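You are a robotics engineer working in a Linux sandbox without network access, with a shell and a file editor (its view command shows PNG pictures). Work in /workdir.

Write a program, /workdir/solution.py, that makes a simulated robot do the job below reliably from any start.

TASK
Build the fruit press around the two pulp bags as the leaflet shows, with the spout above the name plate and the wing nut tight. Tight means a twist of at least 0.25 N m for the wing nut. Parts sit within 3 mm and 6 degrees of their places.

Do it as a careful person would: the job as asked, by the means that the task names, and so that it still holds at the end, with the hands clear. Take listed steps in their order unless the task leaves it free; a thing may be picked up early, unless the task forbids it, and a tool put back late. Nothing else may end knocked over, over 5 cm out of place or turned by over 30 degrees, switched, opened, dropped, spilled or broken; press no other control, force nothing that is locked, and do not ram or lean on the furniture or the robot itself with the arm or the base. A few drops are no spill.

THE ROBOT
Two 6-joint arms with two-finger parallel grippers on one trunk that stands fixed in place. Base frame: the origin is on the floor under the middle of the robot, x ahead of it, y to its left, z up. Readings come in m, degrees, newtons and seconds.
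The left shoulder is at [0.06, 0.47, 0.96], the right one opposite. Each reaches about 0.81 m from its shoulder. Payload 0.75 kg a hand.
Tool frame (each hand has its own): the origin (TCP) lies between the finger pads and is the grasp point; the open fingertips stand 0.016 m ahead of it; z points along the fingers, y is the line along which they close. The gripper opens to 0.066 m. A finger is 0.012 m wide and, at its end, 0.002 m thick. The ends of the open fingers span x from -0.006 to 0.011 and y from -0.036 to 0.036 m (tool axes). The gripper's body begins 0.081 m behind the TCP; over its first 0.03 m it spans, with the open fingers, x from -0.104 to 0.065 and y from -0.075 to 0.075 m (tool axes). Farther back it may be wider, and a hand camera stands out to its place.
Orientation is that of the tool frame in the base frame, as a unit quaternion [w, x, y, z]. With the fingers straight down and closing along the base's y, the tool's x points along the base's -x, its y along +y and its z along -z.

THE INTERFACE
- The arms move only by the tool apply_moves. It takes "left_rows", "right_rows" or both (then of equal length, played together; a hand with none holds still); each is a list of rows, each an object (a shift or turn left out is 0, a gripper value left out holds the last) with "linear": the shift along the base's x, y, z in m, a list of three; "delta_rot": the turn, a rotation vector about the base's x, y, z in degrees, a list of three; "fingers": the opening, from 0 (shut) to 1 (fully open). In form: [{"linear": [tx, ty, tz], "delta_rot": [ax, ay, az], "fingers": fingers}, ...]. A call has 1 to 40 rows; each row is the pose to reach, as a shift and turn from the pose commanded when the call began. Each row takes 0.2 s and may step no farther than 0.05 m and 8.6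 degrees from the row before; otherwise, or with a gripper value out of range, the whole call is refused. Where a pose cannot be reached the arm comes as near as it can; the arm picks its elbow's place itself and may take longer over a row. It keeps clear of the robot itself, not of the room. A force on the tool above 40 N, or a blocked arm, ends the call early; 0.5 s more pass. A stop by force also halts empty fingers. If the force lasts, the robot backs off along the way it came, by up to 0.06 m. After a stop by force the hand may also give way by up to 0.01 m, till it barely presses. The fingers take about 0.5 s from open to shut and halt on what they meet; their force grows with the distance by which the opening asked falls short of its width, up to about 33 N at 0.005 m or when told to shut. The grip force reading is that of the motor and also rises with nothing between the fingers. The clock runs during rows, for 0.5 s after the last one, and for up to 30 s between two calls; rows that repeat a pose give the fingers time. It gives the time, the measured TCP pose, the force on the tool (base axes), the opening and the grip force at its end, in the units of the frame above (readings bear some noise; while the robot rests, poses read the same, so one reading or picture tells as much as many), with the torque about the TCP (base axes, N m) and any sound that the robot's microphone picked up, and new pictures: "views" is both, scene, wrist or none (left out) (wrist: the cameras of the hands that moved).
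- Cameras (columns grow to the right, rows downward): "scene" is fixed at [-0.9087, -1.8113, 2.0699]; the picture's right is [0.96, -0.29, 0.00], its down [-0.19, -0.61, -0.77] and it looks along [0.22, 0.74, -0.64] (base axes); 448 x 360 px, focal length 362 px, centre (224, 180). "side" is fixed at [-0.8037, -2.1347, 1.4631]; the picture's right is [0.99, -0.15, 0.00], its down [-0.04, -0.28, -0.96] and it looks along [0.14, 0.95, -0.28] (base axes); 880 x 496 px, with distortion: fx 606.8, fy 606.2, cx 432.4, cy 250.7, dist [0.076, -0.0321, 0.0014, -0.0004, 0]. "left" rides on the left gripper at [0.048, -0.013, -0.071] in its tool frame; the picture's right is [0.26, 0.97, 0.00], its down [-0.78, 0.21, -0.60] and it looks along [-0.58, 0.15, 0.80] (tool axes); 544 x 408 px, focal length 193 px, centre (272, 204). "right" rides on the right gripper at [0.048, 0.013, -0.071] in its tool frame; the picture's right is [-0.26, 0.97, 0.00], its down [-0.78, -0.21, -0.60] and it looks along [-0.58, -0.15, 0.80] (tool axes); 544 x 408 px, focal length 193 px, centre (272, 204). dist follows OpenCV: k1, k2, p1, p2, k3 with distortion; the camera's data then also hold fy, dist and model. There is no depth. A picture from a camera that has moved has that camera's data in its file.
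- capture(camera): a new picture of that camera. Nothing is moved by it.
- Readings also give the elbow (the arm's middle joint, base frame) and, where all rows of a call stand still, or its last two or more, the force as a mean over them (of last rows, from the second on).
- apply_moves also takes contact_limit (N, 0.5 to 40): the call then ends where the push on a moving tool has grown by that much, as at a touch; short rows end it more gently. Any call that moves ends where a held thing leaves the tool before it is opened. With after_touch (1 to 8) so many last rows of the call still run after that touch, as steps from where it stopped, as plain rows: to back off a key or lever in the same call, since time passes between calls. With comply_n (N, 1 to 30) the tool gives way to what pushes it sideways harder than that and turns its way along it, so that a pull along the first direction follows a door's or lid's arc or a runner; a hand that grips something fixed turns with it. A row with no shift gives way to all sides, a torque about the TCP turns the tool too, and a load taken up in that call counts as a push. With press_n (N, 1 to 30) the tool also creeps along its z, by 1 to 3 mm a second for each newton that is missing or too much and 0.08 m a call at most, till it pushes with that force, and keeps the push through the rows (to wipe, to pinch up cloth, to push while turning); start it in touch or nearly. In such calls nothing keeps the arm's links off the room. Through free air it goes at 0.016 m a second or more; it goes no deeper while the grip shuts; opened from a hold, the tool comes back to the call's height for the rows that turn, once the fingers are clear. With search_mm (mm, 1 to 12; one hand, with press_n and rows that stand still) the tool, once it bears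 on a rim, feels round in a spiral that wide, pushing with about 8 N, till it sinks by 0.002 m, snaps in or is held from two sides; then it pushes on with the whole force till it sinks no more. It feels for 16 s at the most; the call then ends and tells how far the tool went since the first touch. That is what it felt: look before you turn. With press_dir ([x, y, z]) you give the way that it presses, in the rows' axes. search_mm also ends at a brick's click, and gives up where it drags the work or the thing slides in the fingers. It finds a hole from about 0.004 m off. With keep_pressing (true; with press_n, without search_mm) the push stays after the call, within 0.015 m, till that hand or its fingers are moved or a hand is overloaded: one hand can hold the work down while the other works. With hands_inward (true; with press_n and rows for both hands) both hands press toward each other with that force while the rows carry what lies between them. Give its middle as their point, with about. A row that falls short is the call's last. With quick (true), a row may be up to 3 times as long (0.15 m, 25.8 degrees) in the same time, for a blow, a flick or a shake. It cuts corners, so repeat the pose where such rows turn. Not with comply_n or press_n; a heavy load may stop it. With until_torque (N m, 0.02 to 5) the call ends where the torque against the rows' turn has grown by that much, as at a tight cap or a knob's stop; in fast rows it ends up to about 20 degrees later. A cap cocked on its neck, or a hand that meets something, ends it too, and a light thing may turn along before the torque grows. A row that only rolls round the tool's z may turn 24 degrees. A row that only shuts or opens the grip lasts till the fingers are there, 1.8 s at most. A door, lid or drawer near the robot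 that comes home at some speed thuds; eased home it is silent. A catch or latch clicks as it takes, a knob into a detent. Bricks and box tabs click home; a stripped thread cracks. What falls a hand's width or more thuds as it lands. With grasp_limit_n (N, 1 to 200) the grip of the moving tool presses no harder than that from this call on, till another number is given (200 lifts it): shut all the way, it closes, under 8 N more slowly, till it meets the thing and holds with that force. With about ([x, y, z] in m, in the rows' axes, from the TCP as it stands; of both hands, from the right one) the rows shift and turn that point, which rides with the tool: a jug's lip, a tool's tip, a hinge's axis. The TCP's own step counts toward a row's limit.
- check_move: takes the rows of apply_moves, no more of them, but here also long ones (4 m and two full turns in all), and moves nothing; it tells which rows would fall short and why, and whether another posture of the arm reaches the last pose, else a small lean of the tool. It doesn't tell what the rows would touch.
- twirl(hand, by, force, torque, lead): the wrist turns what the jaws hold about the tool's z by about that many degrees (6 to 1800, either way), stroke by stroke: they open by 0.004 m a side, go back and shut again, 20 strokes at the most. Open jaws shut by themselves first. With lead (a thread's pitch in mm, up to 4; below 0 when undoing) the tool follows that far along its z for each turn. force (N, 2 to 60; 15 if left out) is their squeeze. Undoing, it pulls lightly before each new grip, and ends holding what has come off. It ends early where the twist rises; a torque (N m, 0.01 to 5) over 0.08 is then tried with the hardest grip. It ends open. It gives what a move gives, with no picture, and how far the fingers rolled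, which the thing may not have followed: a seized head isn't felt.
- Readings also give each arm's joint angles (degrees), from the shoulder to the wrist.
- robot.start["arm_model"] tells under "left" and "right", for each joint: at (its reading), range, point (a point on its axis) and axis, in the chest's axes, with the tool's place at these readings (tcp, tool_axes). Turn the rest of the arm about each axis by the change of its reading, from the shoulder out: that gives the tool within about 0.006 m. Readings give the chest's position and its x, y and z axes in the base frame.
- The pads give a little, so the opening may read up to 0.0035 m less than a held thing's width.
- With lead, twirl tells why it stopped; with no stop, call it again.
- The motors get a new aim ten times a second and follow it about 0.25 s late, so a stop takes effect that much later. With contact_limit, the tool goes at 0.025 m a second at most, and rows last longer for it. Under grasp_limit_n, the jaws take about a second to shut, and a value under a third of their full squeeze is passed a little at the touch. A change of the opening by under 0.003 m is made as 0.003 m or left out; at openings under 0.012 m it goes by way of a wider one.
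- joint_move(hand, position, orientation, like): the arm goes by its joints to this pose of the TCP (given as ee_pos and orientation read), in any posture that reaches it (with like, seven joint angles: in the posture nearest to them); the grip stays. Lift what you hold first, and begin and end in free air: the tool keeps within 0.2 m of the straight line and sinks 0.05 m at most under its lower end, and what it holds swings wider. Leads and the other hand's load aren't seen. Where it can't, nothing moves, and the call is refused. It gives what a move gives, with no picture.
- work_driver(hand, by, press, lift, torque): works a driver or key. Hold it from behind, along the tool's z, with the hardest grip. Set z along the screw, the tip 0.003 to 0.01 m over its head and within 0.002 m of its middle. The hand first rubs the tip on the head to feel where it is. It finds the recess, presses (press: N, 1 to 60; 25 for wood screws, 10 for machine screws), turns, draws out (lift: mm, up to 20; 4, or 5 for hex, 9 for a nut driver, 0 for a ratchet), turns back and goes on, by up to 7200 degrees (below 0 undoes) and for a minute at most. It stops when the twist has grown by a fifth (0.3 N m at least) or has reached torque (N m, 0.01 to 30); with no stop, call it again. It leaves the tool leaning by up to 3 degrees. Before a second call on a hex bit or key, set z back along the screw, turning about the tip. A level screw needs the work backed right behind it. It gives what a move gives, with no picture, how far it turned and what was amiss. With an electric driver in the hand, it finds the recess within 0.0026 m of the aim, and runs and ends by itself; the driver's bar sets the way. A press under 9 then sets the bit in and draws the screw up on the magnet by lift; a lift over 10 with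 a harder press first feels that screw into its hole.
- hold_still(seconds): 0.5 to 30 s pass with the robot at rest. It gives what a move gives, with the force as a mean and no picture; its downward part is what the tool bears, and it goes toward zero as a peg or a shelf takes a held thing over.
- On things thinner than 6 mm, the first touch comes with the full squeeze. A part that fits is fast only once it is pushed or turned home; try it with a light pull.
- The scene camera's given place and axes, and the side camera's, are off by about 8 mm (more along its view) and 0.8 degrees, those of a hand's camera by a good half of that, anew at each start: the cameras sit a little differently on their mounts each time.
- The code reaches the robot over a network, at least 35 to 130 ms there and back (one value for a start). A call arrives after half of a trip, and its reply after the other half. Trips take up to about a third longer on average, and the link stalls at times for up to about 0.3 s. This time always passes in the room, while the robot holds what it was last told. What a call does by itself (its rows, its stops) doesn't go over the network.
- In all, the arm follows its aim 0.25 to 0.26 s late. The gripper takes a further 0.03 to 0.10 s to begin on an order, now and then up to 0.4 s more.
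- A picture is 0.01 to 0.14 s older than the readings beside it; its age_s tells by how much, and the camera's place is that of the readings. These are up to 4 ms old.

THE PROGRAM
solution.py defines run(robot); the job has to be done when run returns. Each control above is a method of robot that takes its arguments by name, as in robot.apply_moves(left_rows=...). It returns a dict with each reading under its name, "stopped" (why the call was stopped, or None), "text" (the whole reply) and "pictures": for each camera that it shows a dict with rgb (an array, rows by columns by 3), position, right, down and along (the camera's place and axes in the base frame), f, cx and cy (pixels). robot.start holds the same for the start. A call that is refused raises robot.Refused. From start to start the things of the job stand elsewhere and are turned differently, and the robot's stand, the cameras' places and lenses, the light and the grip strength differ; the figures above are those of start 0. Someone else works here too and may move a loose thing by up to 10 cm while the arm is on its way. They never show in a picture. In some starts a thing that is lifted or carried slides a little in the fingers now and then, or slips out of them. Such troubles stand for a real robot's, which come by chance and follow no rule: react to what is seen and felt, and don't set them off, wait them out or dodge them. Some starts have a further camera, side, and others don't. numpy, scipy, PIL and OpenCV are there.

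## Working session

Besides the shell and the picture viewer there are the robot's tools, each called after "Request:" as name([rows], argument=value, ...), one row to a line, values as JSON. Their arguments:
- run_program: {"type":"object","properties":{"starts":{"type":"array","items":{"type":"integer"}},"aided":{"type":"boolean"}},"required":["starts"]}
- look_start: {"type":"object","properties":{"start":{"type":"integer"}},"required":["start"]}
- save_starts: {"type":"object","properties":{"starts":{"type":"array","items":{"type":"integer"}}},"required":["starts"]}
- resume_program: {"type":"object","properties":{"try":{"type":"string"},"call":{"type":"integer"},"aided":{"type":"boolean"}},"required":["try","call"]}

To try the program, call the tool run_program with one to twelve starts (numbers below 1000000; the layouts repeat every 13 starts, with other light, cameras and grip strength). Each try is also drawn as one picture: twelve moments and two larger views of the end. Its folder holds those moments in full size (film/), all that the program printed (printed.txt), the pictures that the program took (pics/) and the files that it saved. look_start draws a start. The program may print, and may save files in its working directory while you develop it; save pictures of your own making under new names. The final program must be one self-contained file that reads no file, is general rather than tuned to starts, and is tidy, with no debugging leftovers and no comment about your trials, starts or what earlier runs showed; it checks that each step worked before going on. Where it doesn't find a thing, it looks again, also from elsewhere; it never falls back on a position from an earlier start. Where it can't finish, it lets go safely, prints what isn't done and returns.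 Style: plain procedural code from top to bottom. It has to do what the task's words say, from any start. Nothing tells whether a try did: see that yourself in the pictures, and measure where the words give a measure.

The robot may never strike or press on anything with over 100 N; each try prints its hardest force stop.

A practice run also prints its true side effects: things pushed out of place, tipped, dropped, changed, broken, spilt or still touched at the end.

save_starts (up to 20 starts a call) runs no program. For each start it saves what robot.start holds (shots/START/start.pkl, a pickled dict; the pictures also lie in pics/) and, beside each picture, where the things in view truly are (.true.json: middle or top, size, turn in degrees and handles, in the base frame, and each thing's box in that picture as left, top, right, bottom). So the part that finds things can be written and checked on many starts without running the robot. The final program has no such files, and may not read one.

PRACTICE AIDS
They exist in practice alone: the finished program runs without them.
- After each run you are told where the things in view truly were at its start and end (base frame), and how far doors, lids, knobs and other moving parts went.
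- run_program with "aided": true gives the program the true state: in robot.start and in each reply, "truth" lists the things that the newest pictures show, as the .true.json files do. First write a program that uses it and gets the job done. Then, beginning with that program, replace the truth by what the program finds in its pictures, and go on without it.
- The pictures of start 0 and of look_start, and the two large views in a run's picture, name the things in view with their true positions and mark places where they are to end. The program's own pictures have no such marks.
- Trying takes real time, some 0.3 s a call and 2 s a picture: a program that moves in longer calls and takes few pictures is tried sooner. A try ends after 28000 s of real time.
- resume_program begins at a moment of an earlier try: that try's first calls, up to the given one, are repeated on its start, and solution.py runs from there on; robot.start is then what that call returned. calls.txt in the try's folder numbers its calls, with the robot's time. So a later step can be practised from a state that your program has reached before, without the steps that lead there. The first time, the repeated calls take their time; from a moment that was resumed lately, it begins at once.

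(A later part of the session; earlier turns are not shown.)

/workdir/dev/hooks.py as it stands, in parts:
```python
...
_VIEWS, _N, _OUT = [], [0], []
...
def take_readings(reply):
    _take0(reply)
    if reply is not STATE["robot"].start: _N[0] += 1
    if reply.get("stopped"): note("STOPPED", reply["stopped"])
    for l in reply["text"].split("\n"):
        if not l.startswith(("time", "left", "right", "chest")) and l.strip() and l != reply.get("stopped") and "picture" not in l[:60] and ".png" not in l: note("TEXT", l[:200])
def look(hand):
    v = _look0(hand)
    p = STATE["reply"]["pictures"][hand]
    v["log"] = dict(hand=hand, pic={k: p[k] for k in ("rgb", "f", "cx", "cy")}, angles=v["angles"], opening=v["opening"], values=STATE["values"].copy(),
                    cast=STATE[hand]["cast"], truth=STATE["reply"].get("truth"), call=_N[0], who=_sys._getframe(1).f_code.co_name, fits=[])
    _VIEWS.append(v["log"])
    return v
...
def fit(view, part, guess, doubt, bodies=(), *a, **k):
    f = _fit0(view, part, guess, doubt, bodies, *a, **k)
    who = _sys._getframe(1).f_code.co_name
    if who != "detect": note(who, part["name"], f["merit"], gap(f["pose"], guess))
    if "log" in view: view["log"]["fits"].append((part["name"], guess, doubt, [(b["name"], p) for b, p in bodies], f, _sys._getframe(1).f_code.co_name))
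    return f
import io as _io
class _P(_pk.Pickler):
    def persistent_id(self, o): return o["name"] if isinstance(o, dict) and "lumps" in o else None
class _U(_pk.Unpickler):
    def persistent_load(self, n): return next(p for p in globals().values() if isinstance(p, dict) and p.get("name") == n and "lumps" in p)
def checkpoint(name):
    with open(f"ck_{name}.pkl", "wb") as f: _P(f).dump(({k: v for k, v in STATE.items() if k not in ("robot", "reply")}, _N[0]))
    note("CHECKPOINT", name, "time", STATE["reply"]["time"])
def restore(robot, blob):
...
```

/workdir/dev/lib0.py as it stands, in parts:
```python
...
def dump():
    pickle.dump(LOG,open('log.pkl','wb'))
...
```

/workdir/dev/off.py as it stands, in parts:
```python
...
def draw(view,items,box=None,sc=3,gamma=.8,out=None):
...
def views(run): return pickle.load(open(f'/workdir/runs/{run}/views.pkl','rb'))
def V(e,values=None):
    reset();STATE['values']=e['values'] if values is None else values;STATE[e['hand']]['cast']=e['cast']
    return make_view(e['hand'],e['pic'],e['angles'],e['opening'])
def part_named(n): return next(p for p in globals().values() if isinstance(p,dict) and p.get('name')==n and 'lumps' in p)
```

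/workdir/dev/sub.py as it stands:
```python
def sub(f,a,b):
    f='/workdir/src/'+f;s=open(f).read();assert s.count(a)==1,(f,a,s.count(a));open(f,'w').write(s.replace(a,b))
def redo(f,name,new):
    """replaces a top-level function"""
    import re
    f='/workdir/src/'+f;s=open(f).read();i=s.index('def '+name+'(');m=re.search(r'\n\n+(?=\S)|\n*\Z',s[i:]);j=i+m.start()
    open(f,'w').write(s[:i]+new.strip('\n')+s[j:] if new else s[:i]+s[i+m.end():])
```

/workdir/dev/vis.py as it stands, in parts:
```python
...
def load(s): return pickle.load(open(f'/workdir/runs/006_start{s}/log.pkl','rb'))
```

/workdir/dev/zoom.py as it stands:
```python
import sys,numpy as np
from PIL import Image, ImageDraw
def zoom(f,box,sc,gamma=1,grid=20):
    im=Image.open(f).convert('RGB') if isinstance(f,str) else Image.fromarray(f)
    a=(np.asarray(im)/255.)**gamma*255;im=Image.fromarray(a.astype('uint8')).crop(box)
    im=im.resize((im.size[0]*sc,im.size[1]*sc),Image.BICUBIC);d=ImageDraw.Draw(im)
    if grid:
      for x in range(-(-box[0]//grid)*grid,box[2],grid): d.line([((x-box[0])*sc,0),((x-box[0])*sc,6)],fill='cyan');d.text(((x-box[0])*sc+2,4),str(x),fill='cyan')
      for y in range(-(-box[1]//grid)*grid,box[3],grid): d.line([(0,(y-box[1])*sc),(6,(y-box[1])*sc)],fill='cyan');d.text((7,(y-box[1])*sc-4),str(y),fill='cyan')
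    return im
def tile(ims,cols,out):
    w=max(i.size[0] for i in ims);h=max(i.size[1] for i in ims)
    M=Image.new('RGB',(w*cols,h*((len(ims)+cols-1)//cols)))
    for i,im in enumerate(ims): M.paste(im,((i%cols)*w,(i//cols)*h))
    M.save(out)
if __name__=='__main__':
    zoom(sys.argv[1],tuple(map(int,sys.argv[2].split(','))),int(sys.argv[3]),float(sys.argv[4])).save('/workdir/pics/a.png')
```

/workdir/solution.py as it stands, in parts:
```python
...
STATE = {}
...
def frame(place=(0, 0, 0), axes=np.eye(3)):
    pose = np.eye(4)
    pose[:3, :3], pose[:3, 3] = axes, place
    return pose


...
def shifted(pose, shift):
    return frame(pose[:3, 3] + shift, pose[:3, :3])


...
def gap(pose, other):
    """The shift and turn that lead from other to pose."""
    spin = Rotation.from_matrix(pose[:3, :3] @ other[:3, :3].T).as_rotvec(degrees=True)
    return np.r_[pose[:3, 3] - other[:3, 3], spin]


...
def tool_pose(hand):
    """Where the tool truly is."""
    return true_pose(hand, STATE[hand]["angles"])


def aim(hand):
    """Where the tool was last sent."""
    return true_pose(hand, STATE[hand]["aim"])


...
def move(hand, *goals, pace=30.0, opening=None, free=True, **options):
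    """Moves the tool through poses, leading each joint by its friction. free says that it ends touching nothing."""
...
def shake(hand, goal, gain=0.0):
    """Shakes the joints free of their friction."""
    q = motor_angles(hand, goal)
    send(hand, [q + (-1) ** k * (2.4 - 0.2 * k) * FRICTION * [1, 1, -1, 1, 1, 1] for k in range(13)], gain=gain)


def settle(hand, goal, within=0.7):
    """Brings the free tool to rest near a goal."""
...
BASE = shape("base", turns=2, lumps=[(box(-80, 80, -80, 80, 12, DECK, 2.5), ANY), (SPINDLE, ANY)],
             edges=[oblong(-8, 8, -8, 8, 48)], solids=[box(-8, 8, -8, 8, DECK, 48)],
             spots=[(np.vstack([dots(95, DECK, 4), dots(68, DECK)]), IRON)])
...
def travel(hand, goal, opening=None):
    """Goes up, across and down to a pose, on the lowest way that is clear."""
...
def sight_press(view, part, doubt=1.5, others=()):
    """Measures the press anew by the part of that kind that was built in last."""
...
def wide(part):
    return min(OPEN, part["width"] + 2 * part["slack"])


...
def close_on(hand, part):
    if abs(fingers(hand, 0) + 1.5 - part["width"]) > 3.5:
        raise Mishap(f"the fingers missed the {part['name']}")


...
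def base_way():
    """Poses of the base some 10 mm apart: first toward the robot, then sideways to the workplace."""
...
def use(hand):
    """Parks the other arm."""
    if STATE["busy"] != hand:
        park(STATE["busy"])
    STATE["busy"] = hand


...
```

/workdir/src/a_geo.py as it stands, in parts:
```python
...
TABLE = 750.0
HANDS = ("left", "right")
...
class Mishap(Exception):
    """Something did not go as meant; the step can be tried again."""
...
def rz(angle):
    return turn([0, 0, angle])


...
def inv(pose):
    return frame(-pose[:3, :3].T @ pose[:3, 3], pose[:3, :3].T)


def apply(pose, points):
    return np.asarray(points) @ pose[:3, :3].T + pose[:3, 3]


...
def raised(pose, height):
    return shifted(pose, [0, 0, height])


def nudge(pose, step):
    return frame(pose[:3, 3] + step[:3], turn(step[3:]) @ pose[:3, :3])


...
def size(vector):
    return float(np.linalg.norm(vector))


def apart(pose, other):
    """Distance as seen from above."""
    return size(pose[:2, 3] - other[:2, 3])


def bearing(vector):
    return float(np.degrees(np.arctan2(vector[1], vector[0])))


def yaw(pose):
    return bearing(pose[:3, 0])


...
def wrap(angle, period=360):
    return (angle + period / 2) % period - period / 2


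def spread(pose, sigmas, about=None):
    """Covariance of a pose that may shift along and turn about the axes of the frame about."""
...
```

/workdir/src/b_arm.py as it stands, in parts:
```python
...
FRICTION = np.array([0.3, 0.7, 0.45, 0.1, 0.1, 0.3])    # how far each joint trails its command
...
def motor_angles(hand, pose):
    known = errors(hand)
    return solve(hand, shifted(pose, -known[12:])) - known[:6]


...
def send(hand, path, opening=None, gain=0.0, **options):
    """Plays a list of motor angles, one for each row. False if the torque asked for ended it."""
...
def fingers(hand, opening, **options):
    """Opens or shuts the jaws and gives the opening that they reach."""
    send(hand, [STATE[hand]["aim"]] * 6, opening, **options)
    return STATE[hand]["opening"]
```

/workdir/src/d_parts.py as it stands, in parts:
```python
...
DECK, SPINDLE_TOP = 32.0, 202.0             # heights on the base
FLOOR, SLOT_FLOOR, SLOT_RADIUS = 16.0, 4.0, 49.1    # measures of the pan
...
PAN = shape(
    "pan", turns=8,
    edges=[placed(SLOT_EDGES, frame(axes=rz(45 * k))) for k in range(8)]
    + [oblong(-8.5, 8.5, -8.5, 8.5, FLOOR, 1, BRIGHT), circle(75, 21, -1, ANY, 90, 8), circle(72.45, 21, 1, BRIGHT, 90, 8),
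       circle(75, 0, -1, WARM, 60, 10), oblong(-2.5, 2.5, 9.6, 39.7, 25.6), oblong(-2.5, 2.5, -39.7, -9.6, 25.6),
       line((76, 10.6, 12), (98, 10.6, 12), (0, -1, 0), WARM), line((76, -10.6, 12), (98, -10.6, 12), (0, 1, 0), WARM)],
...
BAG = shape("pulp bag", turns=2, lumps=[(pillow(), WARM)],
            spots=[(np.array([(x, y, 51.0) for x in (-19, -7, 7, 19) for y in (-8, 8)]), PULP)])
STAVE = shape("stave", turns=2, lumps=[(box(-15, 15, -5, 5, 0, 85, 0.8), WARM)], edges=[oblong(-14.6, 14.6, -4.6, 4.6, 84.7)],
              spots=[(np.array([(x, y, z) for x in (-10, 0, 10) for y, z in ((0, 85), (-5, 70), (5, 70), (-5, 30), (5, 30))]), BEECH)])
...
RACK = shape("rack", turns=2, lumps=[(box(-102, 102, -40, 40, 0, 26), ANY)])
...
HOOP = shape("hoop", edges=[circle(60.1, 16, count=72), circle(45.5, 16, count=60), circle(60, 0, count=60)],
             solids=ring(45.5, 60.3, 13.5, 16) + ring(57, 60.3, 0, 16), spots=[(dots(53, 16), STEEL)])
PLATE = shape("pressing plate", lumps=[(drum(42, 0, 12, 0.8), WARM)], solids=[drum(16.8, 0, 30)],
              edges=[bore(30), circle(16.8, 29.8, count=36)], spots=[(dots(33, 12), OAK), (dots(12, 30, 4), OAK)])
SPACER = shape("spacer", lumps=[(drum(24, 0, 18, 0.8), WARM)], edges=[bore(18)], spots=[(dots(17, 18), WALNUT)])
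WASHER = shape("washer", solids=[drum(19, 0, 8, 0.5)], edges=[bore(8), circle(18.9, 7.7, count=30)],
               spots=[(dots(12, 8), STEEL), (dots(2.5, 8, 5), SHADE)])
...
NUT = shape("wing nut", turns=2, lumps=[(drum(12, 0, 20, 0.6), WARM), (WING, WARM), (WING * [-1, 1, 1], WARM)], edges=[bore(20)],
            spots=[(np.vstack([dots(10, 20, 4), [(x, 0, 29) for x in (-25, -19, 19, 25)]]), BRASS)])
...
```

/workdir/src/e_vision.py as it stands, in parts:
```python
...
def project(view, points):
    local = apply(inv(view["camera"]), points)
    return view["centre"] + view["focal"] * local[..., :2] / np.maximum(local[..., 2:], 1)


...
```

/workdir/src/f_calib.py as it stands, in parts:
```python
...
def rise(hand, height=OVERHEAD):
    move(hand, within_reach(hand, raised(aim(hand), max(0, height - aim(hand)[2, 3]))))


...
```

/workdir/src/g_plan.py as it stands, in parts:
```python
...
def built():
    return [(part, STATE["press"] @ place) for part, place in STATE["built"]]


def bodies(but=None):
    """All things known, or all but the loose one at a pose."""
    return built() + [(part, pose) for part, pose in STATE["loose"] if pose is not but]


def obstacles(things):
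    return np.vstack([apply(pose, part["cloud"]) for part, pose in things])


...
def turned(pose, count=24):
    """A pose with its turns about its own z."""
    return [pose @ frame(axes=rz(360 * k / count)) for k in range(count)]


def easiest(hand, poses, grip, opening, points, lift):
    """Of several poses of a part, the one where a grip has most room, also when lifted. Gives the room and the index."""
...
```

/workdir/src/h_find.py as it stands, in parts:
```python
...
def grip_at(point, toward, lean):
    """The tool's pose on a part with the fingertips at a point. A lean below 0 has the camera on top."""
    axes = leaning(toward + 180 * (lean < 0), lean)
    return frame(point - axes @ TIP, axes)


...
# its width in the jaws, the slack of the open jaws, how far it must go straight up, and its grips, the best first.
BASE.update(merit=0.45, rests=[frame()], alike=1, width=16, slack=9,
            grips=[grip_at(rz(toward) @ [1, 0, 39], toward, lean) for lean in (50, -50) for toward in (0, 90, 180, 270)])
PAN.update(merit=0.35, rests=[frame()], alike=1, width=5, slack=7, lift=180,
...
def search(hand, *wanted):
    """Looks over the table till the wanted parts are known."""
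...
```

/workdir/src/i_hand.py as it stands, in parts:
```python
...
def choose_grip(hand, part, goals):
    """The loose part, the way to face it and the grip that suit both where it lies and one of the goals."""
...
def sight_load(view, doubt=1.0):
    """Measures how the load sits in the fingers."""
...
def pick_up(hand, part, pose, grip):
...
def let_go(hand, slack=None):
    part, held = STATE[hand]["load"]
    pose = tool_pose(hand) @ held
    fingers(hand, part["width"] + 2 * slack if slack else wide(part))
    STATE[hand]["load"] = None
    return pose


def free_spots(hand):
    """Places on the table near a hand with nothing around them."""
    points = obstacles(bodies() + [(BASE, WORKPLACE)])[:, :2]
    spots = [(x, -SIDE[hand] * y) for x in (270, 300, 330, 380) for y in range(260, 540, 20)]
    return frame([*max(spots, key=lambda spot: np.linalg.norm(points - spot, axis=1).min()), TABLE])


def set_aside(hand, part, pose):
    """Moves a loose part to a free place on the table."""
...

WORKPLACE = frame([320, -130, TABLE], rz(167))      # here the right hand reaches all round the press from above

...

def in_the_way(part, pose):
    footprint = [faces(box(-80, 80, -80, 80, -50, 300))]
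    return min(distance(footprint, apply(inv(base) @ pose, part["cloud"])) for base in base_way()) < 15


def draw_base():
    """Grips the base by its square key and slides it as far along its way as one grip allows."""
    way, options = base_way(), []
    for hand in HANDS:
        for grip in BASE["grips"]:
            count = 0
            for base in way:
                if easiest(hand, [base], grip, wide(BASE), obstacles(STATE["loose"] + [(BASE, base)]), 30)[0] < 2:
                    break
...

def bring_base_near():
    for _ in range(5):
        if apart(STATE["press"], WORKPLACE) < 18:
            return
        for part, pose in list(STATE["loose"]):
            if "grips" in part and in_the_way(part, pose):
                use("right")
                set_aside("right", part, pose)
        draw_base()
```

```bash
cd /workdir && tail -8 runs/009_start0/calls.txt | cut -c1-420; ls runs/009_start0; cat dev/e4.py | tail -30 | cut -c1-200; grep -h -i "force\|pos" runs/004_start1/printed.txt | tail -30 | cut -c1-200
```

```text
102 298.3 s apply_moves
103 301.4 s apply_moves
104 304.0 s apply_moves
105 307.2 s apply_moves
106 309.2 s apply_moves
107 314.2 s apply_moves
108 319.2 s apply_moves
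109 321.4 s apply_moves
calls.txt
ck_cal.pkl
ck_seen.pkl
film
film.png
notes.txt
pics
printed.txt
solution.py
views.pkl
def tb(r):
    print([ (t['centre'],t['yaw'],t['tilt']) for t in r['truth'] if t['name']=='press base'])
def run(robot):
    init(robot)
    h='right'
    g(h,[.45,-.2,.98],45)
    g(h,[.54,-.10,.92],45); snap(h,'base')
    g(h,[.58,-.065,.92],45); snap(h,'base')
    g(h,[.58,-.065,.92],45,f=0,hold=4); snap(h,'base')
    for z in (.93,.94,.95,.96,.97,.98):
        tb(g(h,[.58,-.065,z],45,step=.005,hold=2))
    snap(h,'base')
    for i in range(1,4):
        tb(g(h,[.58-.04*i,-.065,.98],45,step=.005,hold=2))
    for z in (.97,.96,.95,.94,.93,.92,.915):
        tb(g(h,[.46,-.065,z],45,step=.005,hold=2))
    snap('right','base')
    go('right',f=1,hold=4)
    go('right',S['right'][0]+[-.05,-.05,.05]); snap(h,'base')
    g(h,[.3,-.2,1.0],0); snap(h,'base')
    g(h,[.25,-.2,1.0],-20); snap(h,'base')
    dump()
{'stopped': None, 'text': 'right hand would fall short: row 1 (row 1: the arm is stretched; short by 0.129 m and 0.0 degrees; no clear posture reaches the last pose from here)', 'right hand would fall
right [ 0.578 -0.07   0.81 ] err [ 5.  -7.9 10.2] [ 1.4511  0.0365 -1.0424] F [-2.1, -3.8, -0.6] [0.02, -0.02, -0.01] op 0.0 24.7 stopped in row 1 (right hand): the force on the tool passed its limit 
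```

```bash
cd /workdir/dev && python - <<'E'
s=open('hooks.py').read()
i=s.index('def checkpoint');
s=s[:i]+'''_STATES, _LOG = {}, {}
def _dump():
    f = _io.BytesIO(); _P(f).dump(({k: v for k, v in STATE.items() if k not in ("robot", "reply", "sightings")}, _N[0])); return f.getvalue()
def checkpoint(name):
    open(f"ck_{name}.pkl", "wb").write(_dump())
    note("CHECKPOINT", name, "time", STATE["reply"]["time"])
def restore(robot, blob):
    s, _N[0] = _U(_io.BytesIO(_b64.b64decode(blob))).load()
    STATE.update(s, robot=robot)
    take_readings(robot.start)
class _Proxy:
    def __init__(self, robot): self._r, self.start, self.Refused = robot, robot.start, robot.Refused
    def __getattr__(self, name):
        def call(*a, **k):
            if name == "check_move": return self._r.check_move(*a, **k)
            _STATES[_N[0]] = _dump()
            r = getattr(self._r, name)(*a, **k)
            f, who = _sys._getframe(1), []
            while f and f.f_code.co_name != "main": who.append(f.f_code.co_name); f = f.f_back
            _LOG[_N[0] + 1] = dict({q: v for q, v in r.items() if q not in ("pictures", "text")}, who=who[::-1], hand="left" if "left_rows" in k else "right", rows=len(k.get("left_rows") or k.get("right_rows") or []))
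            return r
        return call
def run(robot):
    t = _tm.time()
    try:
        main(_Proxy(robot))
    except Exception:
        note(_tb.format_exc()); print(_tb.format_exc().strip().split("\\n")[-1][:150])
    _STATES[_N[0]] = _dump()
    _pk.dump(_VIEWS, open("views.pkl", "wb")); _pk.dump((_STATES, _LOG), open("log.pkl", "wb"))
    note("real", _tm.time() - t, "cpu", _tm.process_time())
    open("notes.txt", "w").write("\\n".join(_OUT) + "\\n")
'''
open('hooks.py','w').write(s)
open('off.py','a').write('''import io
class _U(pickle.Unpickler):
    def persistent_load(self,n): return part_named(n)
def logs(run):
    S,L=pickle.load(open(f'/workdir/runs/{run}/log.pkl','rb'));return S,L
def setstate(b): STATE.clear();STATE.update(_U(io.BytesIO(b)).load()[0])
def note(*a): print(*a)
''')
E
cat > mk.sh <<'E'
#!/bin/bash
# mk.sh script [run call|name]: builds a development solution.py
cd /workdir; cat src/*.py dev/hooks.py > solution.py
[ -n "$2" ] && python - $2 $3 >> solution.py <<'P'
import sys,pickle,base64
r,c=sys.argv[1:]
b=pickle.load(open(f'runs/{r}/log.pkl','rb'))[0][int(c)] if c.isdigit() else open(f'runs/{r}/ck_{c}.pkl','rb').read()
print('BLOB =',repr(base64.b64encode(b).decode()))
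P
cat dev/$1.py >> solution.py; python -m py_compile solution.py
E
cat > lg.py <<'E'
"""lg.py run a b: the calls of a run"""
from off import *
np.set_printoptions(precision=1)
S,L=logs(sys.argv[1])
f=lambda v:' '.join(f'{x:.1f}' for x in v)
for n in range(int(sys.argv[2]),int(sys.argv[3])+1):
    if n not in L: continue
    r=L[n];h=r['hand'];setstate(S[n])
    print(n,'>'.join(w for w in r['who'][-4:] if w not in('send','_look0')),r['rows'],'|',f(tool_pose(h)[:3,3]),'| err',f(gap(tool_pose(h),aim(h))),'| F',f(r[h+'_force']),'| Tz',r[h+'_ft_torque'][2],'op',round(STATE[h]['opening'],1),*(['| dq',f(STATE[h]['angles']-STATE[h]['aim']),'q',STATE[h]['angles'].astype(int)] if len(sys.argv)>4 else []))
E
cat > s2.py <<'E'
def main(robot):
    restore(robot, BLOB)
    hand, grip, way = "left", BASE["grips"][1], base_way()
    use(hand)
    back = frame([0, 0, -45])
    travel(hand, STATE["press"] @ grip @ back, wide(BASE))
    sight_press(look(hand), BASE, 3)
    settle(hand, STATE["press"] @ grip @ frame([0, 0, -22]), 1.5)
    move(hand, STATE["press"] @ grip, pace=5, free=False)
    shake(hand, aim(hand))
    close_on(hand, BASE)
    for k in range(14):
        move(hand, shifted(aim(hand), [-12, 0, 0]), pace=4, free=False)
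        if k % 3 == 2: look(hand); note([(t["centre"], t["yaw"], t["tilt"]) for t in STATE["reply"]["truth"] if t["name"] == "press base"])
E
./mk.sh s2 009_start0 seen
```

```text
(no output)
```

Request:
resume_program(try="009_start0", call=56, aided=true)

```text
start 0: the program ran to its end; ended at 240 s after 30 calls; force stops 0; side effects: press base is still touched; picture: runs/010_start0/film.png
truly, at the start (base frame, m): press base middle [0.547, 0.023, 0.851], turned -88.0 degrees; juice pan middle [0.541, 0.205, 0.763], turned -86.0 degrees; pulp bag middle [0.634, 0.364, 0.781], turned -2.0 degrees; pulp bag middle [0.636, 0.424, 0.781], turned -2.0 degrees; basket stave middle [0.557, -0.141, 0.798], turned -71.0 degrees; basket stave middle [0.574, -0.19, 0.798], turned -71.0 degrees; basket stave middle [0.591, -0.239, 0.798], turned -71.0 degrees; basket stave middle [0.607, -0.288, 0.798], turned -71.0 degrees; basket stave middle [0.611, -0.123, 0.798], turned -71.0 degrees; basket stave middle [0.627, -0.172, 0.798], turned -71.0 degrees; basket stave middle [0.644, -0.221, 0.798], turned -71.0 degrees; basket stave middle [0.66, -0.271, 0.798], turned -71.0 degrees; basket hoop middle [0.46, 0.425, 0.758], turned -72.0 degrees; pressing plate middle [0.496, -0.42, 0.765], turned -75.0 degrees; spacer block middle [0.484, -0.102, 0.759], turned -88.0 degrees; spacer block middle [0.484, -0.171, 0.759], turned -106.0 degrees
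truly, at the end (base frame, m): press base middle [0.431, 0.053, 0.851], turned -81.0 degrees; juice pan middle [0.536, 0.217, 0.763], turned -92.0 degrees; pulp bag middle [0.634, 0.364, 0.781], turned -2.0 degrees; pulp bag middle [0.636, 0.424, 0.781], turned -2.0 degrees; basket stave middle [0.557, -0.141, 0.798], turned -71.0 degrees; basket stave middle [0.574, -0.19, 0.798], turned -71.0 degrees; basket stave middle [0.591, -0.239, 0.798], turned -71.0 degrees; basket stave middle [0.607, -0.288, 0.798], turned -71.0 degrees; basket stave middle [0.611, -0.123, 0.798], turned -71.0 degrees; basket stave middle [0.627, -0.172, 0.798], turned -71.0 degrees; basket stave middle [0.644, -0.221, 0.798], turned -71.0 degrees; basket stave middle [0.66, -0.271, 0.798], turned -71.0 degrees; basket hoop middle [0.46, 0.425, 0.758], turned -72.0 degrees; pressing plate middle [0.496, -0.42, 0.765], turned -75.0 degrees; spacer block middle [0.484, -0.102, 0.759], turned -88.0 degrees; spacer block middle [0.484, -0.171, 0.759], turned -106.0 degrees
```

```bash
cd /workdir/dev && cat ../runs/010_start0/notes.txt; python lg.py 010_start0 60 84 1
```

```text
[61 v0] sight_press base 0.54 [-0.3  1.  -0.8 -0.1  0.3 -0.1]
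[72 v1] [([0.533, 0.034, 0.851], -85.0, 0)]
[76 v2] [([0.51, 0.045, 0.851], -83.0, 0)]
[80 v3] [([0.483, 0.051, 0.851], -82.0, 0)]
[84 v4] [([0.453, 0.054, 0.851], -81.0, 0)]
[86 v4] real 48.29 cpu 1.26
60 travel>move 12 | 546.0 68.0 830.6 | err 0.7 -0.3 -0.2 0.1 -0.0 0.0 | F 4.5 -2.5 -0.9 | Tz -0.07 op 34.1 | dq 0.0 0.1 -0.3 -0.2 0.0 0.2 q [ 26  52  64  61  50 -96]
61 look>look 1 | 546.3 68.1 830.2 | err 1.0 -0.2 -0.6 0.1 -0.0 0.0 | F 4.4 -2.2 -1.2 | Tz -0.03 op 34.1 | dq -0.0 0.2 -0.4 -0.2 0.0 0.2 q [ 26  52  64  61  50 -96]
62 settle>move 7 | 547.5 52.2 815.2 | err 1.9 0.5 -0.1 -0.1 -0.0 -0.1 | F 3.2 -2.6 -0.9 | Tz 0.07 op 34.1 | dq -0.2 0.4 -0.7 -0.1 0.4 0.1 q [ 27  56  60  61  50 -95]
63 settle>shake 13 | 544.6 51.2 811.9 | err -1.1 -0.4 -3.3 0.2 0.2 0.1 | F 5.1 -2.6 -2.3 | Tz -0.04 op 34.1 | dq 0.1 0.2 0.2 0.1 -0.3 -0.0 q [ 28  55  61  61  49 -95]
64 settle>shake 13 | 543.3 50.8 814.1 | err -2.3 -0.9 -1.2 0.1 0.4 -0.4 | F -1.8 0.7 -1.6 | Tz -0.01 op 34.1 | dq 0.1 0.1 -0.1 -0.1 0.4 0.1 q [ 28  55  60  61  50 -95]
65 settle>shake 13 | 546.2 51.5 814.7 | err 0.5 -0.1 -0.5 0.3 -0.2 0.1 | F 0.7 1.2 -1.5 | Tz 0.04 op 34.1 | dq 0.1 0.0 -0.1 -0.4 -0.3 0.3 q [ 28  55  60  61  49 -95]
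66 move 10 | 549.0 36.5 805.1 | err 2.8 1.7 4.0 -0.3 -0.1 0.2 | F 5.0 -2.7 0.2 | Tz -0.03 op 34.1 | dq -0.3 -0.2 -0.2 0.1 0.2 0.0 q [ 29  59  56  61  49 -93]
67 shake 13 | 547.8 36.3 802.2 | err 1.6 1.5 1.1 -0.2 -0.1 0.2 | F 1.2 -0.2 -1.6 | Tz 0.03 op 34.1 | dq -0.2 -0.1 0.1 0.3 0.0 -0.3 q [ 29  59  56  61  49 -94]
68 close_on>fingers 6 | 546.2 36.0 802.1 | err -0.0 1.2 1.0 -0.0 0.0 -0.1 | F -0.5 0.8 0.0 | Tz 0.04 op 15.8 | dq -0.1 -0.2 0.3 0.0 0.1 -0.2 q [ 29  59  56  61  49 -93]
69 move 8 | 543.8 38.2 802.1 | err 9.6 3.4 1.0 -0.5 -0.7 1.5 | F 11.5 -8.7 -0.9 | Tz 0.1 op 15.8 | dq -0.6 0.4 -0.6 0.6 -0.9 -0.2 q [ 29  57  60  63  46 -96]
70 move 8 | 536.9 44.0 802.2 | err 14.7 9.2 1.1 -0.4 -0.4 2.4 | F 10.8 -7.7 -1.3 | Tz 0.31 op 15.8 | dq -1.3 0.2 -0.5 0.5 -1.0 0.3 q [ 29  55  65  65  44 -98]
71 move 8 | 530.3 48.5 802.6 | err 20.1 13.7 1.5 -0.5 -0.5 3.2 | F 16.9 -9.1 -0.6 | Tz -0.06 op 15.8 | dq -1.9 0.2 -0.5 0.7 -1.1 0.1 q [  29   53   69   67   43 -100]
72 look>look 1 | 530.3 48.4 802.7 | err 20.1 13.6 1.5 -0.5 -0.5 3.4 | F 17.7 -7.7 -0.9 | Tz -0.08 op 15.8 | dq -1.9 0.2 -0.5 0.8 -1.2 0.2 q [  29   53   69   67   43 -100]
73 move 8 | 522.9 52.8 803.0 | err 24.7 18.0 1.8 -0.6 -0.5 3.9 | F 13.1 -6.2 -1.0 | Tz 0.35 op 15.8 | dq -2.5 0.2 -0.5 1.1 -1.1 -0.1 q [  29   51   73   69   41 -103]
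74 move 8 | 515.5 56.9 803.2 | err 29.3 22.0 2.1 -0.3 -0.6 4.4 | F 13.9 -5.4 -1.2 | Tz 0.16 op 15.8 | dq -3.1 0.2 -0.7 0.5 -1.1 0.3 q [  29   49   76   71   40 -104]
75 move 8 | 506.8 60.1 803.3 | err 32.6 25.3 2.2 -0.4 -0.6 5.0 | F 16.9 -4.0 -1.4 | Tz 0.13 op 15.8 | dq -3.5 0.1 -0.5 0.8 -1.2 0.1 q [  30   47   79   73   39 -107]
76 look>look 1 | 506.8 60.1 803.3 | err 32.6 25.3 2.2 -0.4 -0.6 5.0 | F 16.8 -4.3 -1.0 | Tz 0.12 op 15.8 | dq -3.5 0.1 -0.5 0.8 -1.2 0.1 q [  30   47   79   73   39 -107]
77 move 8 | 497.7 62.6 803.3 | err 35.5 27.8 2.2 -0.2 -0.8 5.2 | F 16.3 -2.8 -1.0 | Tz 0.1 op 15.8 | dq -3.9 0.1 -0.5 0.6 -1.2 -0.0 q [  30   46   83   75   38 -109]
78 move 8 | 489.1 64.6 803.5 | err 38.9 29.8 2.4 -0.3 -0.8 5.8 | F 16.6 -1.6 0.6 | Tz -0.06 op 15.8 | dq -4.3 0.1 -0.5 0.8 -1.3 -0.0 q [  30   44   86   78   37 -111]
79 move 8 | 479.6 66.3 803.6 | err 41.4 31.5 2.5 -0.3 -0.7 5.9 | F 13.4 0.1 0.1 | Tz 0.11 op 15.8 | dq -4.8 0.1 -0.7 0.7 -0.9 -0.1 q [  31   43   88   80   36 -114]
80 look>look 1 | 479.7 66.2 803.6 | err 41.5 31.4 2.5 -0.3 -0.7 6.0 | F 14.4 0.5 -0.2 | Tz 0.14 op 15.8 | dq -4.7 0.1 -0.6 0.7 -1.1 0.0 q [  31   43   89   80   36 -113]
81 move 8 | 470.0 67.9 803.5 | err 43.8 33.1 2.4 -0.2 -0.7 6.4 | F 12.2 0.4 0.5 | Tz 0.21 op 15.8 | dq -5.0 0.0 -0.5 0.7 -1.2 0.1 q [  32   42   91   82   35 -116]
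82 move 8 | 460.0 69.0 803.9 | err 45.8 34.2 2.8 -0.2 -0.7 6.9 | F 15.8 2.0 -0.8 | Tz 0.18 op 15.8 | dq -5.3 -0.1 -0.4 1.1 -1.3 -0.1 q [  32   40   94   85   34 -118]
83 move 8 | 449.7 70.1 804.0 | err 47.5 35.3 2.9 -0.1 -0.6 7.1 | F 16.6 2.3 -4.5 | Tz 0.01 op 15.8 | dq -5.6 -0.2 -0.3 0.9 -1.2 0.1 q [  33   39   97   87   33 -120]
84 look>look 1 | 449.7 70.1 804.0 | err 47.5 35.3 2.9 -0.1 -0.6 7.1 | F 14.3 2.7 -5.2 | Tz 0.17 op 15.8 | dq -5.6 -0.2 -0.3 0.9 -1.2 0.1 q [  33   39   97   87   33 -120]
```

```bash
cd /workdir/dev && python - <<'E'
from sub import *
sub('h_find.py','''BASE.update(merit=0.45, rests=[frame()], alike=1, width=16, slack=9,
            grips=[grip_at(rz(toward) @ [1, 0, 39], toward, lean) for lean in (50, -50) for toward in (0, 90, 180, 270)])''',
'''BASE.update(merit=0.45, rests=[frame()], alike=4, width=20, slack=8,
            grips=[grip_at(rz(toward) @ [3, 0, 38.5], toward, lean) for lean in (50, -50) for toward in (0, 90, 180, 270)])''')
sub('i_hand.py','WORKPLACE = frame([320, -130, TABLE], rz(167))','WORKPLACE = frame([340, -145, TABLE], rz(163))')
redo('i_hand.py','base_way','''
def nearness(way, things):
    """How near the middle of the base comes to things on its way."""
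    points = obstacles(things)[:, :2]
    return min(np.linalg.norm(points - base[:2, 3], axis=1).min() for base in way)


def base_way():
    """Poses of the base some 15 mm apart: straight toward the robot till it is past the rack and the pan, then to the workplace."""
    start, large = STATE["press"], [thing for thing in STATE["loose"] if thing[0] is RACK or thing[0] is PAN]
    twist, ways = wrap(yaw(WORKPLACE) - yaw(start), 90), []
    for share in (0, 0.15, 0.3, 0.45, 0.6):
        corners = np.array([start[:3, 3], start[:3, 3] + [share, 0, 0] * gap(WORKPLACE, start)[:3], WORKPLACE[:3, 3]])
        ends = np.r_[0, np.cumsum(np.linalg.norm(np.diff(corners, axis=0), axis=1))]
        ways.append([frame([np.interp(s, ends, c) for c in corners.T], rz(yaw(start) + twist * s / ends[2]))
                     for s in np.linspace(0, ends[2], int(ends[2] / 15) + 2)])
    return max(ways, key=lambda way: min(round(nearness(way, large) / 3), 40))
''')
redo('i_hand.py','in_the_way','')
redo('i_hand.py','draw_base','''
def base_grip(way):
    """The hand and its poses that take the base farthest along its way. A grip may start askew on the square key."""
    options, points = [], [obstacles(STATE["loose"] + [(BASE, base)]) for base in way]
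    for hand in HANDS:
        for grip in BASE["grips"]:
            for skew in (0, -10, 10, -20, 20, -30, 30):
                poses = []
                for base, near, share in zip(way, points, np.linspace(1, -0.3, len(way)).clip(0)):
                    base = base @ frame(axes=rz(skew * share))
                    if easiest(hand, [base], grip, wide(BASE), near, 30)[0] < 0.5:
                        break
                    poses.append(base @ grip)
                options.append((len(poses) * (1 if hand == "right" else 0.4) - 0.01 * abs(skew), hand, poses))
    return max(options, key=lambda option: option[0])[1:]


def draw_base():
    """Grips the base by its key and slides it toward the workplace."""
    hand, poses = base_grip(base_way())
    if len(poses) < 2:
        raise Mishap("the base cannot be gripped")
    grip, back = inv(STATE["press"]) @ poses[0], frame([0, 0, -22])
    use(hand)
    travel(hand, poses[0] @ back @ back, wide(BASE))
    sight_press(look(hand), BASE, 3)
    settle(hand, STATE["press"] @ grip @ back, 1.5)
    move(hand, STATE["press"] @ grip, pace=5, free=False)
    shake(hand, aim(hand))
    close_on(hand, BASE)
    for pose in poses[1:] + poses[-1:] * 2:
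        lead = np.clip(gap(aim(hand), tool_pose(hand)), [-32, -32, 0, 0, 0, -6], [32, 32, 0, 0, 0, 6])
        move(hand, nudge(pose, lead), pace=6, free=False)
    move(hand, tool_pose(hand), pace=6, free=False)
    base = tool_pose(hand) @ inv(grip)
    twist = bearing(tool_pose(hand)[:3, 1]) - yaw(base)
    STATE["press"] = frame([*base[:2, 3], TABLE], rz(yaw(base) + wrap(twist, 90)))
    fingers(hand, wide(BASE))
    move(hand, aim(hand) @ back @ back, pace=8)
    sight_press(look(hand), BASE, 5)
''')
redo('i_hand.py','bring_base_near','''
def bring_base_near():
    for _ in range(4):
        if apart(STATE["press"], WORKPLACE) < 18:
            return
        for part, pose in list(STATE["loose"]):
            if any(part is small for small in (PLATE, SPACER, WASHER, NUT)) and nearness(base_way(), [(part, pose)]) < 120:
                use("right")
                set_aside("right", part, pose)
        draw_base()
''')
sub('i_hand.py','obstacles(bodies() + [(BASE, WORKPLACE)])[:, :2]','obstacles(bodies())[:, :2]')
sub('i_hand.py','for x in (270, 300, 330, 380) for y in range(260, 540, 20)','for x in (270, 300, 330, 380) for y in range(320, 540, 20)')
E
cat > f2.py <<'E'
from off import *
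setstate(open('../runs/009_start0/ck_seen.pkl','rb').read())
L0=[(p,X) for p,X in STATE['loose'] if p['name'] in('rack','pan','stave')];P0=STATE['press']
for x in (480,530,580):
  for y in (-190,-80,25):
    o=[]
    for a in (172,185,198):
        STATE['press']=frame([x,y,TABLE],rz(a));STATE['loose']=[(p,shifted(X,[0,y-P0[1,3],0])) for p,X in L0]
        w=base_way();h,ps=base_grip(w);o.append((len(w),h,len(ps),round(bearing(ps[0][:3,2])) if ps else None,round(ps[0][2,0]) if ps else None))
    print(x,y,o)
E
time python f2.py; sed -i 's/^for x,y,a in .*/for x,y,a in ((340,-145,163),(350,-155,163),(350,-135,166)):/' f1.py; python f1.py | grep -v key
```

```text
480 -190 [(11, 'right', 11, -8, -1), (11, 'right', 11, -5, -1), (11, 'right', 11, -2, -1)]
480 -80 [(12, 'right', 12, -8, -1), (12, 'right', 12, 5, -1), (12, 'right', 12, 8, -1)]
480 25 [(16, 'right', 16, 2, -1), (16, 'right', 16, 5, -1), (16, 'right', 16, 18, -1)]
530 -190 [(15, 'right', 15, -8, -1), (15, 'right', 15, -5, -1), (15, 'right', 15, -2, -1)]
530 -80 [(15, 'right', 15, -8, -1), (15, 'right', 15, 5, -1), (15, 'right', 15, 18, -1)]
530 25 [(18, 'right', 18, 12, -1), (18, 'right', 18, 5, -1), (18, 'right', 18, 18, -1)]
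580 -190 [(18, 'right', 18, -8, -1), (18, 'right', 18, 5, -1), (18, 'right', 18, -2, -1)]
580 -80 [(18, 'right', 18, -8, -1), (18, 'right', 18, 5, -1), (18, 'right', 18, 18, -1)]
580 25 [(22, 'right', 22, 22, -1), (22, 'right', 22, 25, -1), (22, 'right', 22, 28, -1)]
{'base': 1547, 'pan': 1846, 'pulp bag': 397, 'stave': 344, 'hoop': 720, 'pressing plate': 689, 'rack': 1500, 'wing nut': 182}
-- 340 -145 163 49
pan {(-28, -38): 5.9, (-28, -45): 7.5, (-28, 38): 0.9, (-28, 45): 7.6}
bag {(0, -38): 2.7, (0, -45): 5.7, (0, 38): 1.9, (0, 45): 5.3, (1, -38): 2.7, (1, -45): 6.2, (1, 38): 7.4, (1, 45): 7.3}
stave 0 [8. 8. 8. 8. 8. 8. 8. 8.] [  72.   24.  -26.  -75. -119. -161.  158.  117.]
stave 10 [8. 8. 9. 8. 8. 7. 8. 8.] [  83.   30.  -34.  -86. -126. -163.  161.  124.]
stave 20 [8. 8. 8. 8. 8. 6. 8. 8.] [  96.   42.  -46.  -98. -131. -164.  162.  130.]
stave 30 [8. 8. 8. 8. 8. 5. 6. 8.] [ 108.   66.  -70. -110. -135. -163.  162.  133.]
stave 40 [  8.   7.   7.   8.   8. -18. -17.   8.] [ 120.  106. -106. -120. -136. -159.  157.  135.]
stave 45 [  8.   3.   7.   8.   8. -21. -21.   8.] [ 125.  125. -124. -125. -136. -158.  156.  135.]
nut [49.25 14.96 86.53  0.   78.51 49.25]
-- 350 -155 163 47
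pan {(-28, -45): 6.4, (-28, 45): 4.8}
bag {(0, -45): 0.4, (0, 45): -0.5, (1, -38): 2.7, (1, -45): 6.2, (1, 38): 7.5, (1, 45): 7.3}
stave 0 [8. 8. 8. 8. 8. 7. 8. 8.] [  70.   22.  -29.  -77. -121. -162.  157.  115.]
stave 10 [8. 8. 9. 8. 8. 5. 8. 8.] [  82.   28.  -36.  -88. -128. -164.  159.  123.]
stave 20 [8. 8. 8. 8. 8. 4. 8. 8.] [  94.   39.  -49. -100. -133. -165.  161.  128.]
stave 30 [8. 8. 8. 8. 8. 4. 7. 8.] [ 107.   62.  -73. -111. -136. -165.  160.  132.]
stave 40 [  8.   6.   7.   8.   8. -18. -17.   8.] [ 119.  105. -107. -121. -137. -161.  157.  134.]
stave 45 [  8.  -0.   7.   8.   8. -22. -20.   8.] [ 124.  126. -123. -125. -137. -160.  154.  135.]
nut [47.37 14.81 86.75  0.   78.44 47.37]
-- 350 -135 166 49
pan {(-28, -38): 7.6, (-28, -45): 7.6, (-28, 38): 7.7, (-28, 45): 7.6}
bag {(0, -38): 2.7, (0, -45): 6.2, (0, 38): 5.7, (0, 45): 7.3, (1, -38): 2.7, (1, -45): 6.2, (1, 38): 7.4, (1, 45): 7.2}
stave 0 [8. 8. 8. 8. 8. 6. 8. 8.] [  69.   20.  -30.  -78. -122. -164.  156.  114.]
stave 10 [8. 8. 9. 8. 8. 4. 8. 8.] [  80.   26.  -37.  -88. -128. -165.  158.  121.]
stave 20 [8. 8. 8. 8. 8. 4. 8. 8.] [  92.   36.  -50. -100. -133. -166.  159.  127.]
stave 30 [ 8.  8.  8.  8.  8. -3.  2.  8.] [ 105.   58.  -73. -110. -135. -165.  158.  130.]
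stave 40 [  8.   4.   7.   8.   8. -18. -17.   8.] [ 117.  102. -105. -120. -136. -162.  154.  132.]
stave 45 [  8.  -2.   7.   8.   8. -22. -20.   8.] [ 122.  125. -121. -124. -135. -161.  152.  133.]
nut [49.12 17.67 82.52  0.   79.81 49.12]
real	0m13.031s
user	0m13.219s
sys	0m0.079s
```

```bash
cd /workdir && cat > src/j_build.py <<'E'
# ---------------------------------------------------------------- building

BASKET_FLOOR = DECK + FLOOR
SLOTS = [frame([0, 0, DECK], rz(45 * k)) @ frame([SLOT_RADIUS, 0, SLOT_FLOOR], rz(90)) for k in range(8)]


def seat_pose(hand, place, height=0):
    """The tool's pose with its load that high over a place on the press."""
    return raised(STATE["press"] @ place @ inv(STATE[hand]["load"][1]), height)


def fetch(hand, part, place, height):
    """Brings a part over its place. Gives that place, turned as suits the arm."""
    use(hand)
    places = turned(place, 1 if part is STAVE else 24 if part is NUT else part["alike"])
    goals = [STATE["press"] @ place for place in places]
    if not STATE[hand]["load"]:
        search(hand, part)
        pick_up(hand, part, *choose_grip(hand, part, goals))
    place = places[easiest(hand, goals, inv(STATE[hand]["load"][1]), part["width"] + 4, obstacles(built()), part["lift"])[1]]
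    travel(hand, seat_pose(hand, place, height + 6))
    return place


def line_up(hand, place, height, within, mark=None):
    """Holds the load that high over its place, by sight of it and, if it shows, of a built part."""
    for _ in range(4):
        settle(hand, seat_pose(hand, place, height), within)
        view = look(hand)
        sight_load(view)
        part, held = STATE[hand]["load"]
        if mark:
            sight_press(view, mark, others=[(part, view["tool"] @ held)])
        miss = gap(raised(STATE["press"] @ place, height), view["tool"] @ held)
        note("miss", miss)
        if size(miss[:2]) < 1.3 * within and size(miss[3:]) < 2:
            break


def work_down(hand, goal):
    """Lowers the load; where it catches, wriggles it in widening circles."""
    move(hand, goal, pace=4, free=False)
    for radius in (0, 1.5, 3, 4.5):
        if radius:
            circles = [nudge(goal, radius * np.array([np.cos(a), np.sin(a), -0.3, 0, 0, np.sin(2 * a)])) for a in np.arange(22) / 3.5]
            send(hand, [motor_angles(hand, pose) + (-1) ** k * 1.5 * FRICTION for k, pose in enumerate(circles)])
        shake(hand, goal)
        note("down", radius, gap(tool_pose(hand), goal))
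        if tool_pose(hand)[2, 3] - goal[2, 3] < 3:
            return
    raise Mishap(f"the {STATE[hand]['load'][0]['name']} does not go down")


def leave(hand, part, place, slack=None):
    """Lets go of the load, and checks that it sits at its place."""
    pose = let_go(hand, slack)
    move(hand, aim(hand) @ frame([0, 0, -8]), raised(aim(hand) @ frame([0, 0, -15]), 25), pace=5)
    view = look(hand)
    found = fit(view, part, STATE["press"] @ place, spread(pose, [1.5, 1.5, 3, 2, 2, 2 if part["turns"] else 0.01]), built())
    note("SITS", part["name"], gap(pose, STATE["press"] @ place), gap(found["pose"], STATE["press"] @ place))
    STATE["built"].append((part, place))


def mount_pan():
    hand, over = "left", SPINDLE_TOP - DECK + 6
    place = fetch(hand, PAN, frame([0, 0, DECK]), over)
    line_up(hand, place, over, 1.2)
    work_down(hand, seat_pose(hand, place, over - 14))
    move(hand, seat_pose(hand, place, 22), pace=6, free=False)
    line_up(hand, place, 21, 0.7, BASE)
    work_down(hand, seat_pose(hand, place, 9))
    work_down(hand, seat_pose(hand, place, 0))
    leave(hand, PAN, place)


def mount_bag(side):
    hand = "left"
    place = fetch(hand, BAG, frame([21.5 * side, 0, BASKET_FLOOR], rz(90)), 14)
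    line_up(hand, place, 12, 1.0, PAN)
    work_down(hand, seat_pose(hand, place, 0))
    leave(hand, BAG, place, 3)


def mount_stave(place):
    hand = "right"
    place = fetch(hand, STAVE, place, 20)
    line_up(hand, place, 16, 0.5, PAN)
    work_down(hand, seat_pose(hand, place, 5))
    work_down(hand, seat_pose(hand, place, 0))
    leave(hand, STAVE, place, 3)


def mount_hoop():
    hand = "left"
    place = fetch(hand, HOOP, frame([0, 0, 107.5]), 20)
    line_up(hand, place, 18, 0.7, PAN)
    work_down(hand, seat_pose(hand, place, 5))
    leave(hand, HOOP, place, 3)


def thread_on(part, level):
    hand, over = "right", SPINDLE_TOP - level + 5
    place = fetch(hand, part, frame([0, 0, level]), over)
    line_up(hand, place, over, 1.0)
    work_down(hand, seat_pose(hand, place, over - 13))
    work_down(hand, seat_pose(hand, place, 1))
    leave(hand, part, place, 4)


def back_off():
    hand = STATE["busy"]
    arm = STATE[hand]
    if arm["load"] and fingers(hand, 0) < arm["load"][0]["width"] - 4:
        arm["load"] = None
    if not arm["load"]:
        fingers(hand, arm["opening"] + 6)
    rise(hand, aim(hand)[2, 3] + 25)


def persist(step, *arguments):
    """Does a step, trying again after a mishap."""
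    for _ in range(TRIES):
        try:
            return step(*arguments)
        except Mishap as mishap:
            trouble = str(mishap)
            note("MISHAP", trouble)
            back_off()
    raise RuntimeError(trouble)


TRIES = 2


E
sed -i 's/WORKPLACE = frame(\[340, -145, TABLE\], rz(163))/WORKPLACE = frame([340, -130, TABLE], rz(165))/' src/i_hand.py
cat > dev/s3.py <<'E'
def main(robot):
    restore(robot, BLOB)
    persist(bring_base_near); checkpoint("near"); note(gap(STATE["press"], WORKPLACE))
    persist(mount_pan); checkpoint("pan")
    for side in (-1, 1):
        persist(mount_bag, side)
    checkpoint("bags")
E
dev/mk.sh s3 009_start0 seen
```

```text
(no output)
```

Request:
resume_program(try="009_start0", call=56, aided=true)

```text
start 0: the program ran to its end; ended at 331 s after 62 calls; force stops 0; side effects: none; picture: runs/011_start0/film.png
truly, at the start (base frame, m): press base middle [0.547, 0.023, 0.851], turned -88.0 degrees; juice pan middle [0.541, 0.205, 0.763], turned -86.0 degrees; pulp bag middle [0.634, 0.364, 0.781], turned -2.0 degrees; pulp bag middle [0.636, 0.424, 0.781], turned -2.0 degrees; basket stave middle [0.557, -0.141, 0.798], turned -71.0 degrees; basket stave middle [0.574, -0.19, 0.798], turned -71.0 degrees; basket stave middle [0.591, -0.239, 0.798], turned -71.0 degrees; basket stave middle [0.607, -0.288, 0.798], turned -71.0 degrees; basket stave middle [0.611, -0.123, 0.798], turned -71.0 degrees; basket stave middle [0.627, -0.172, 0.798], turned -71.0 degrees; basket stave middle [0.644, -0.221, 0.798], turned -71.0 degrees; basket stave middle [0.66, -0.271, 0.798], turned -71.0 degrees; basket hoop middle [0.46, 0.425, 0.758], turned -72.0 degrees; pressing plate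 middle [0.496, -0.42, 0.765], turned -75.0 degrees; spacer block middle [0.484, -0.102, 0.759], turned -88.0 degrees; spacer block middle [0.484, -0.171, 0.759], turned -106.0 degrees
truly, at the end (base frame, m): press base middle [0.547, 0.023, 0.851], turned -88.0 degrees; juice pan middle [0.541, 0.205, 0.763], turned -86.0 degrees; pulp bag middle [0.634, 0.364, 0.781], turned -2.0 degrees; pulp bag middle [0.636, 0.424, 0.781], turned -2.0 degrees; basket stave middle [0.557, -0.141, 0.798], turned -71.0 degrees; basket stave middle [0.574, -0.19, 0.798], turned -71.0 degrees; basket stave middle [0.591, -0.239, 0.798], turned -71.0 degrees; basket stave middle [0.607, -0.288, 0.798], turned -71.0 degrees; basket stave middle [0.611, -0.123, 0.798], turned -71.0 degrees; basket stave middle [0.627, -0.172, 0.798], turned -71.0 degrees; basket stave middle [0.644, -0.221, 0.798], turned -71.0 degrees; basket stave middle [0.66, -0.271, 0.798], turned -71.0 degrees; basket hoop middle [0.46, 0.425, 0.758], turned -72.0 degrees; pressing plate middle [0.496, -0.42, 0.765], turned -75.0 degrees; spacer block middle [0.27, -0.361, 0.759], turned -152.0 degrees; spacer block middle [0.27, -0.52, 0.759], turned -152.0 degrees
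RuntimeError: the base is not where it was
```

```bash
cd /workdir/dev && grep -v "^ " ../runs/011_start0/notes.txt; cat > sv.py <<'E'
"""sv.py run view... : draws the fits of views (green: result, 'g' flag: guess; 'f' flag: full picture)"""
from off import *
W=views(sys.argv[1]);fl=[a for a in sys.argv[2:] if not a.lstrip('-').isdigit()];ims=[];ids=[int(a) for a in sys.argv[2:] if a not in fl]
cols=1 if len(ids)==1 else 2 if len(ids)<=4 else 3;sz=(1090//cols,820//cols)
for i in ids:
    e=W[i];v=V(e)
    it=[(part_named(n),g if 'g' in fl else f['pose'],[(part_named(b),p) for b,p in B]) for n,g,d,B,f,who in e['fits'] if n!='fingers' and (who!='detect' or f['merit']>.15)]
    U=np.vstack([project(v,apply(X,p['corners'])) for p,X,_ in it]+[np.zeros((0,2))])
    bx=(0,0,544,408) if 'f' in fl or not len(U) else tuple(map(int,np.r_[(U.min(0)-12).clip(0,[500,370]),(U.max(0)+12).clip(30,[544,408])]))
    im=draw(v,[] if 'n' in fl else it,bx,out=(sz[0]*1.5,sz[1]*1.5));k=min(sz[0]/im.size[0],sz[1]/im.size[1]);ims.append(im.resize((int(im.size[0]*k),int(im.size[1]*k))))
tile(ims,cols,'../pics/a.png')
E
python sv.py 011_start0 -2 -1 f
```

```text
[58 v0] sight_loose spacer 0.70 [-0.1 -0.7  0.7  0.  -0.1  0. ]
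[65 v1] sight_load spacer 0.65 [ 1.   0.3  1.   0.7 -1.4  0. ]
[75 v2] sight_loose spacer 0.71 [ 0.2 -0.5  0.6  0.  -0.  -0. ]
[84 v3] sight_load spacer 0.62 [ 0.2 -0.   0.9  0.6  0.1 -0.1]
[93 v4] sight_loose washer 0.56 [-0.5  0.4  0.5  0.  -0.   0. ]
[101 v5] sight_load washer 0.34 [ 1.2  0.7  0.3 -1.5  1.4 -0. ]
[111 v6] sight_press base 0.22 [-0.8 -0.9  0.6  0.  -0.1 -0.1]
[111 v6] MISHAP the base is not where it was
[116 v7] sight_press base 0.22 [-1.  -0.8  0.9 -0.  -0.1 -0. ]
[116 v7] MISHAP the base is not where it was
[118 v7] Traceback (most recent call last):
RuntimeError: the base is not where it was

[118 v7] real 87.75 cpu 4.64
```

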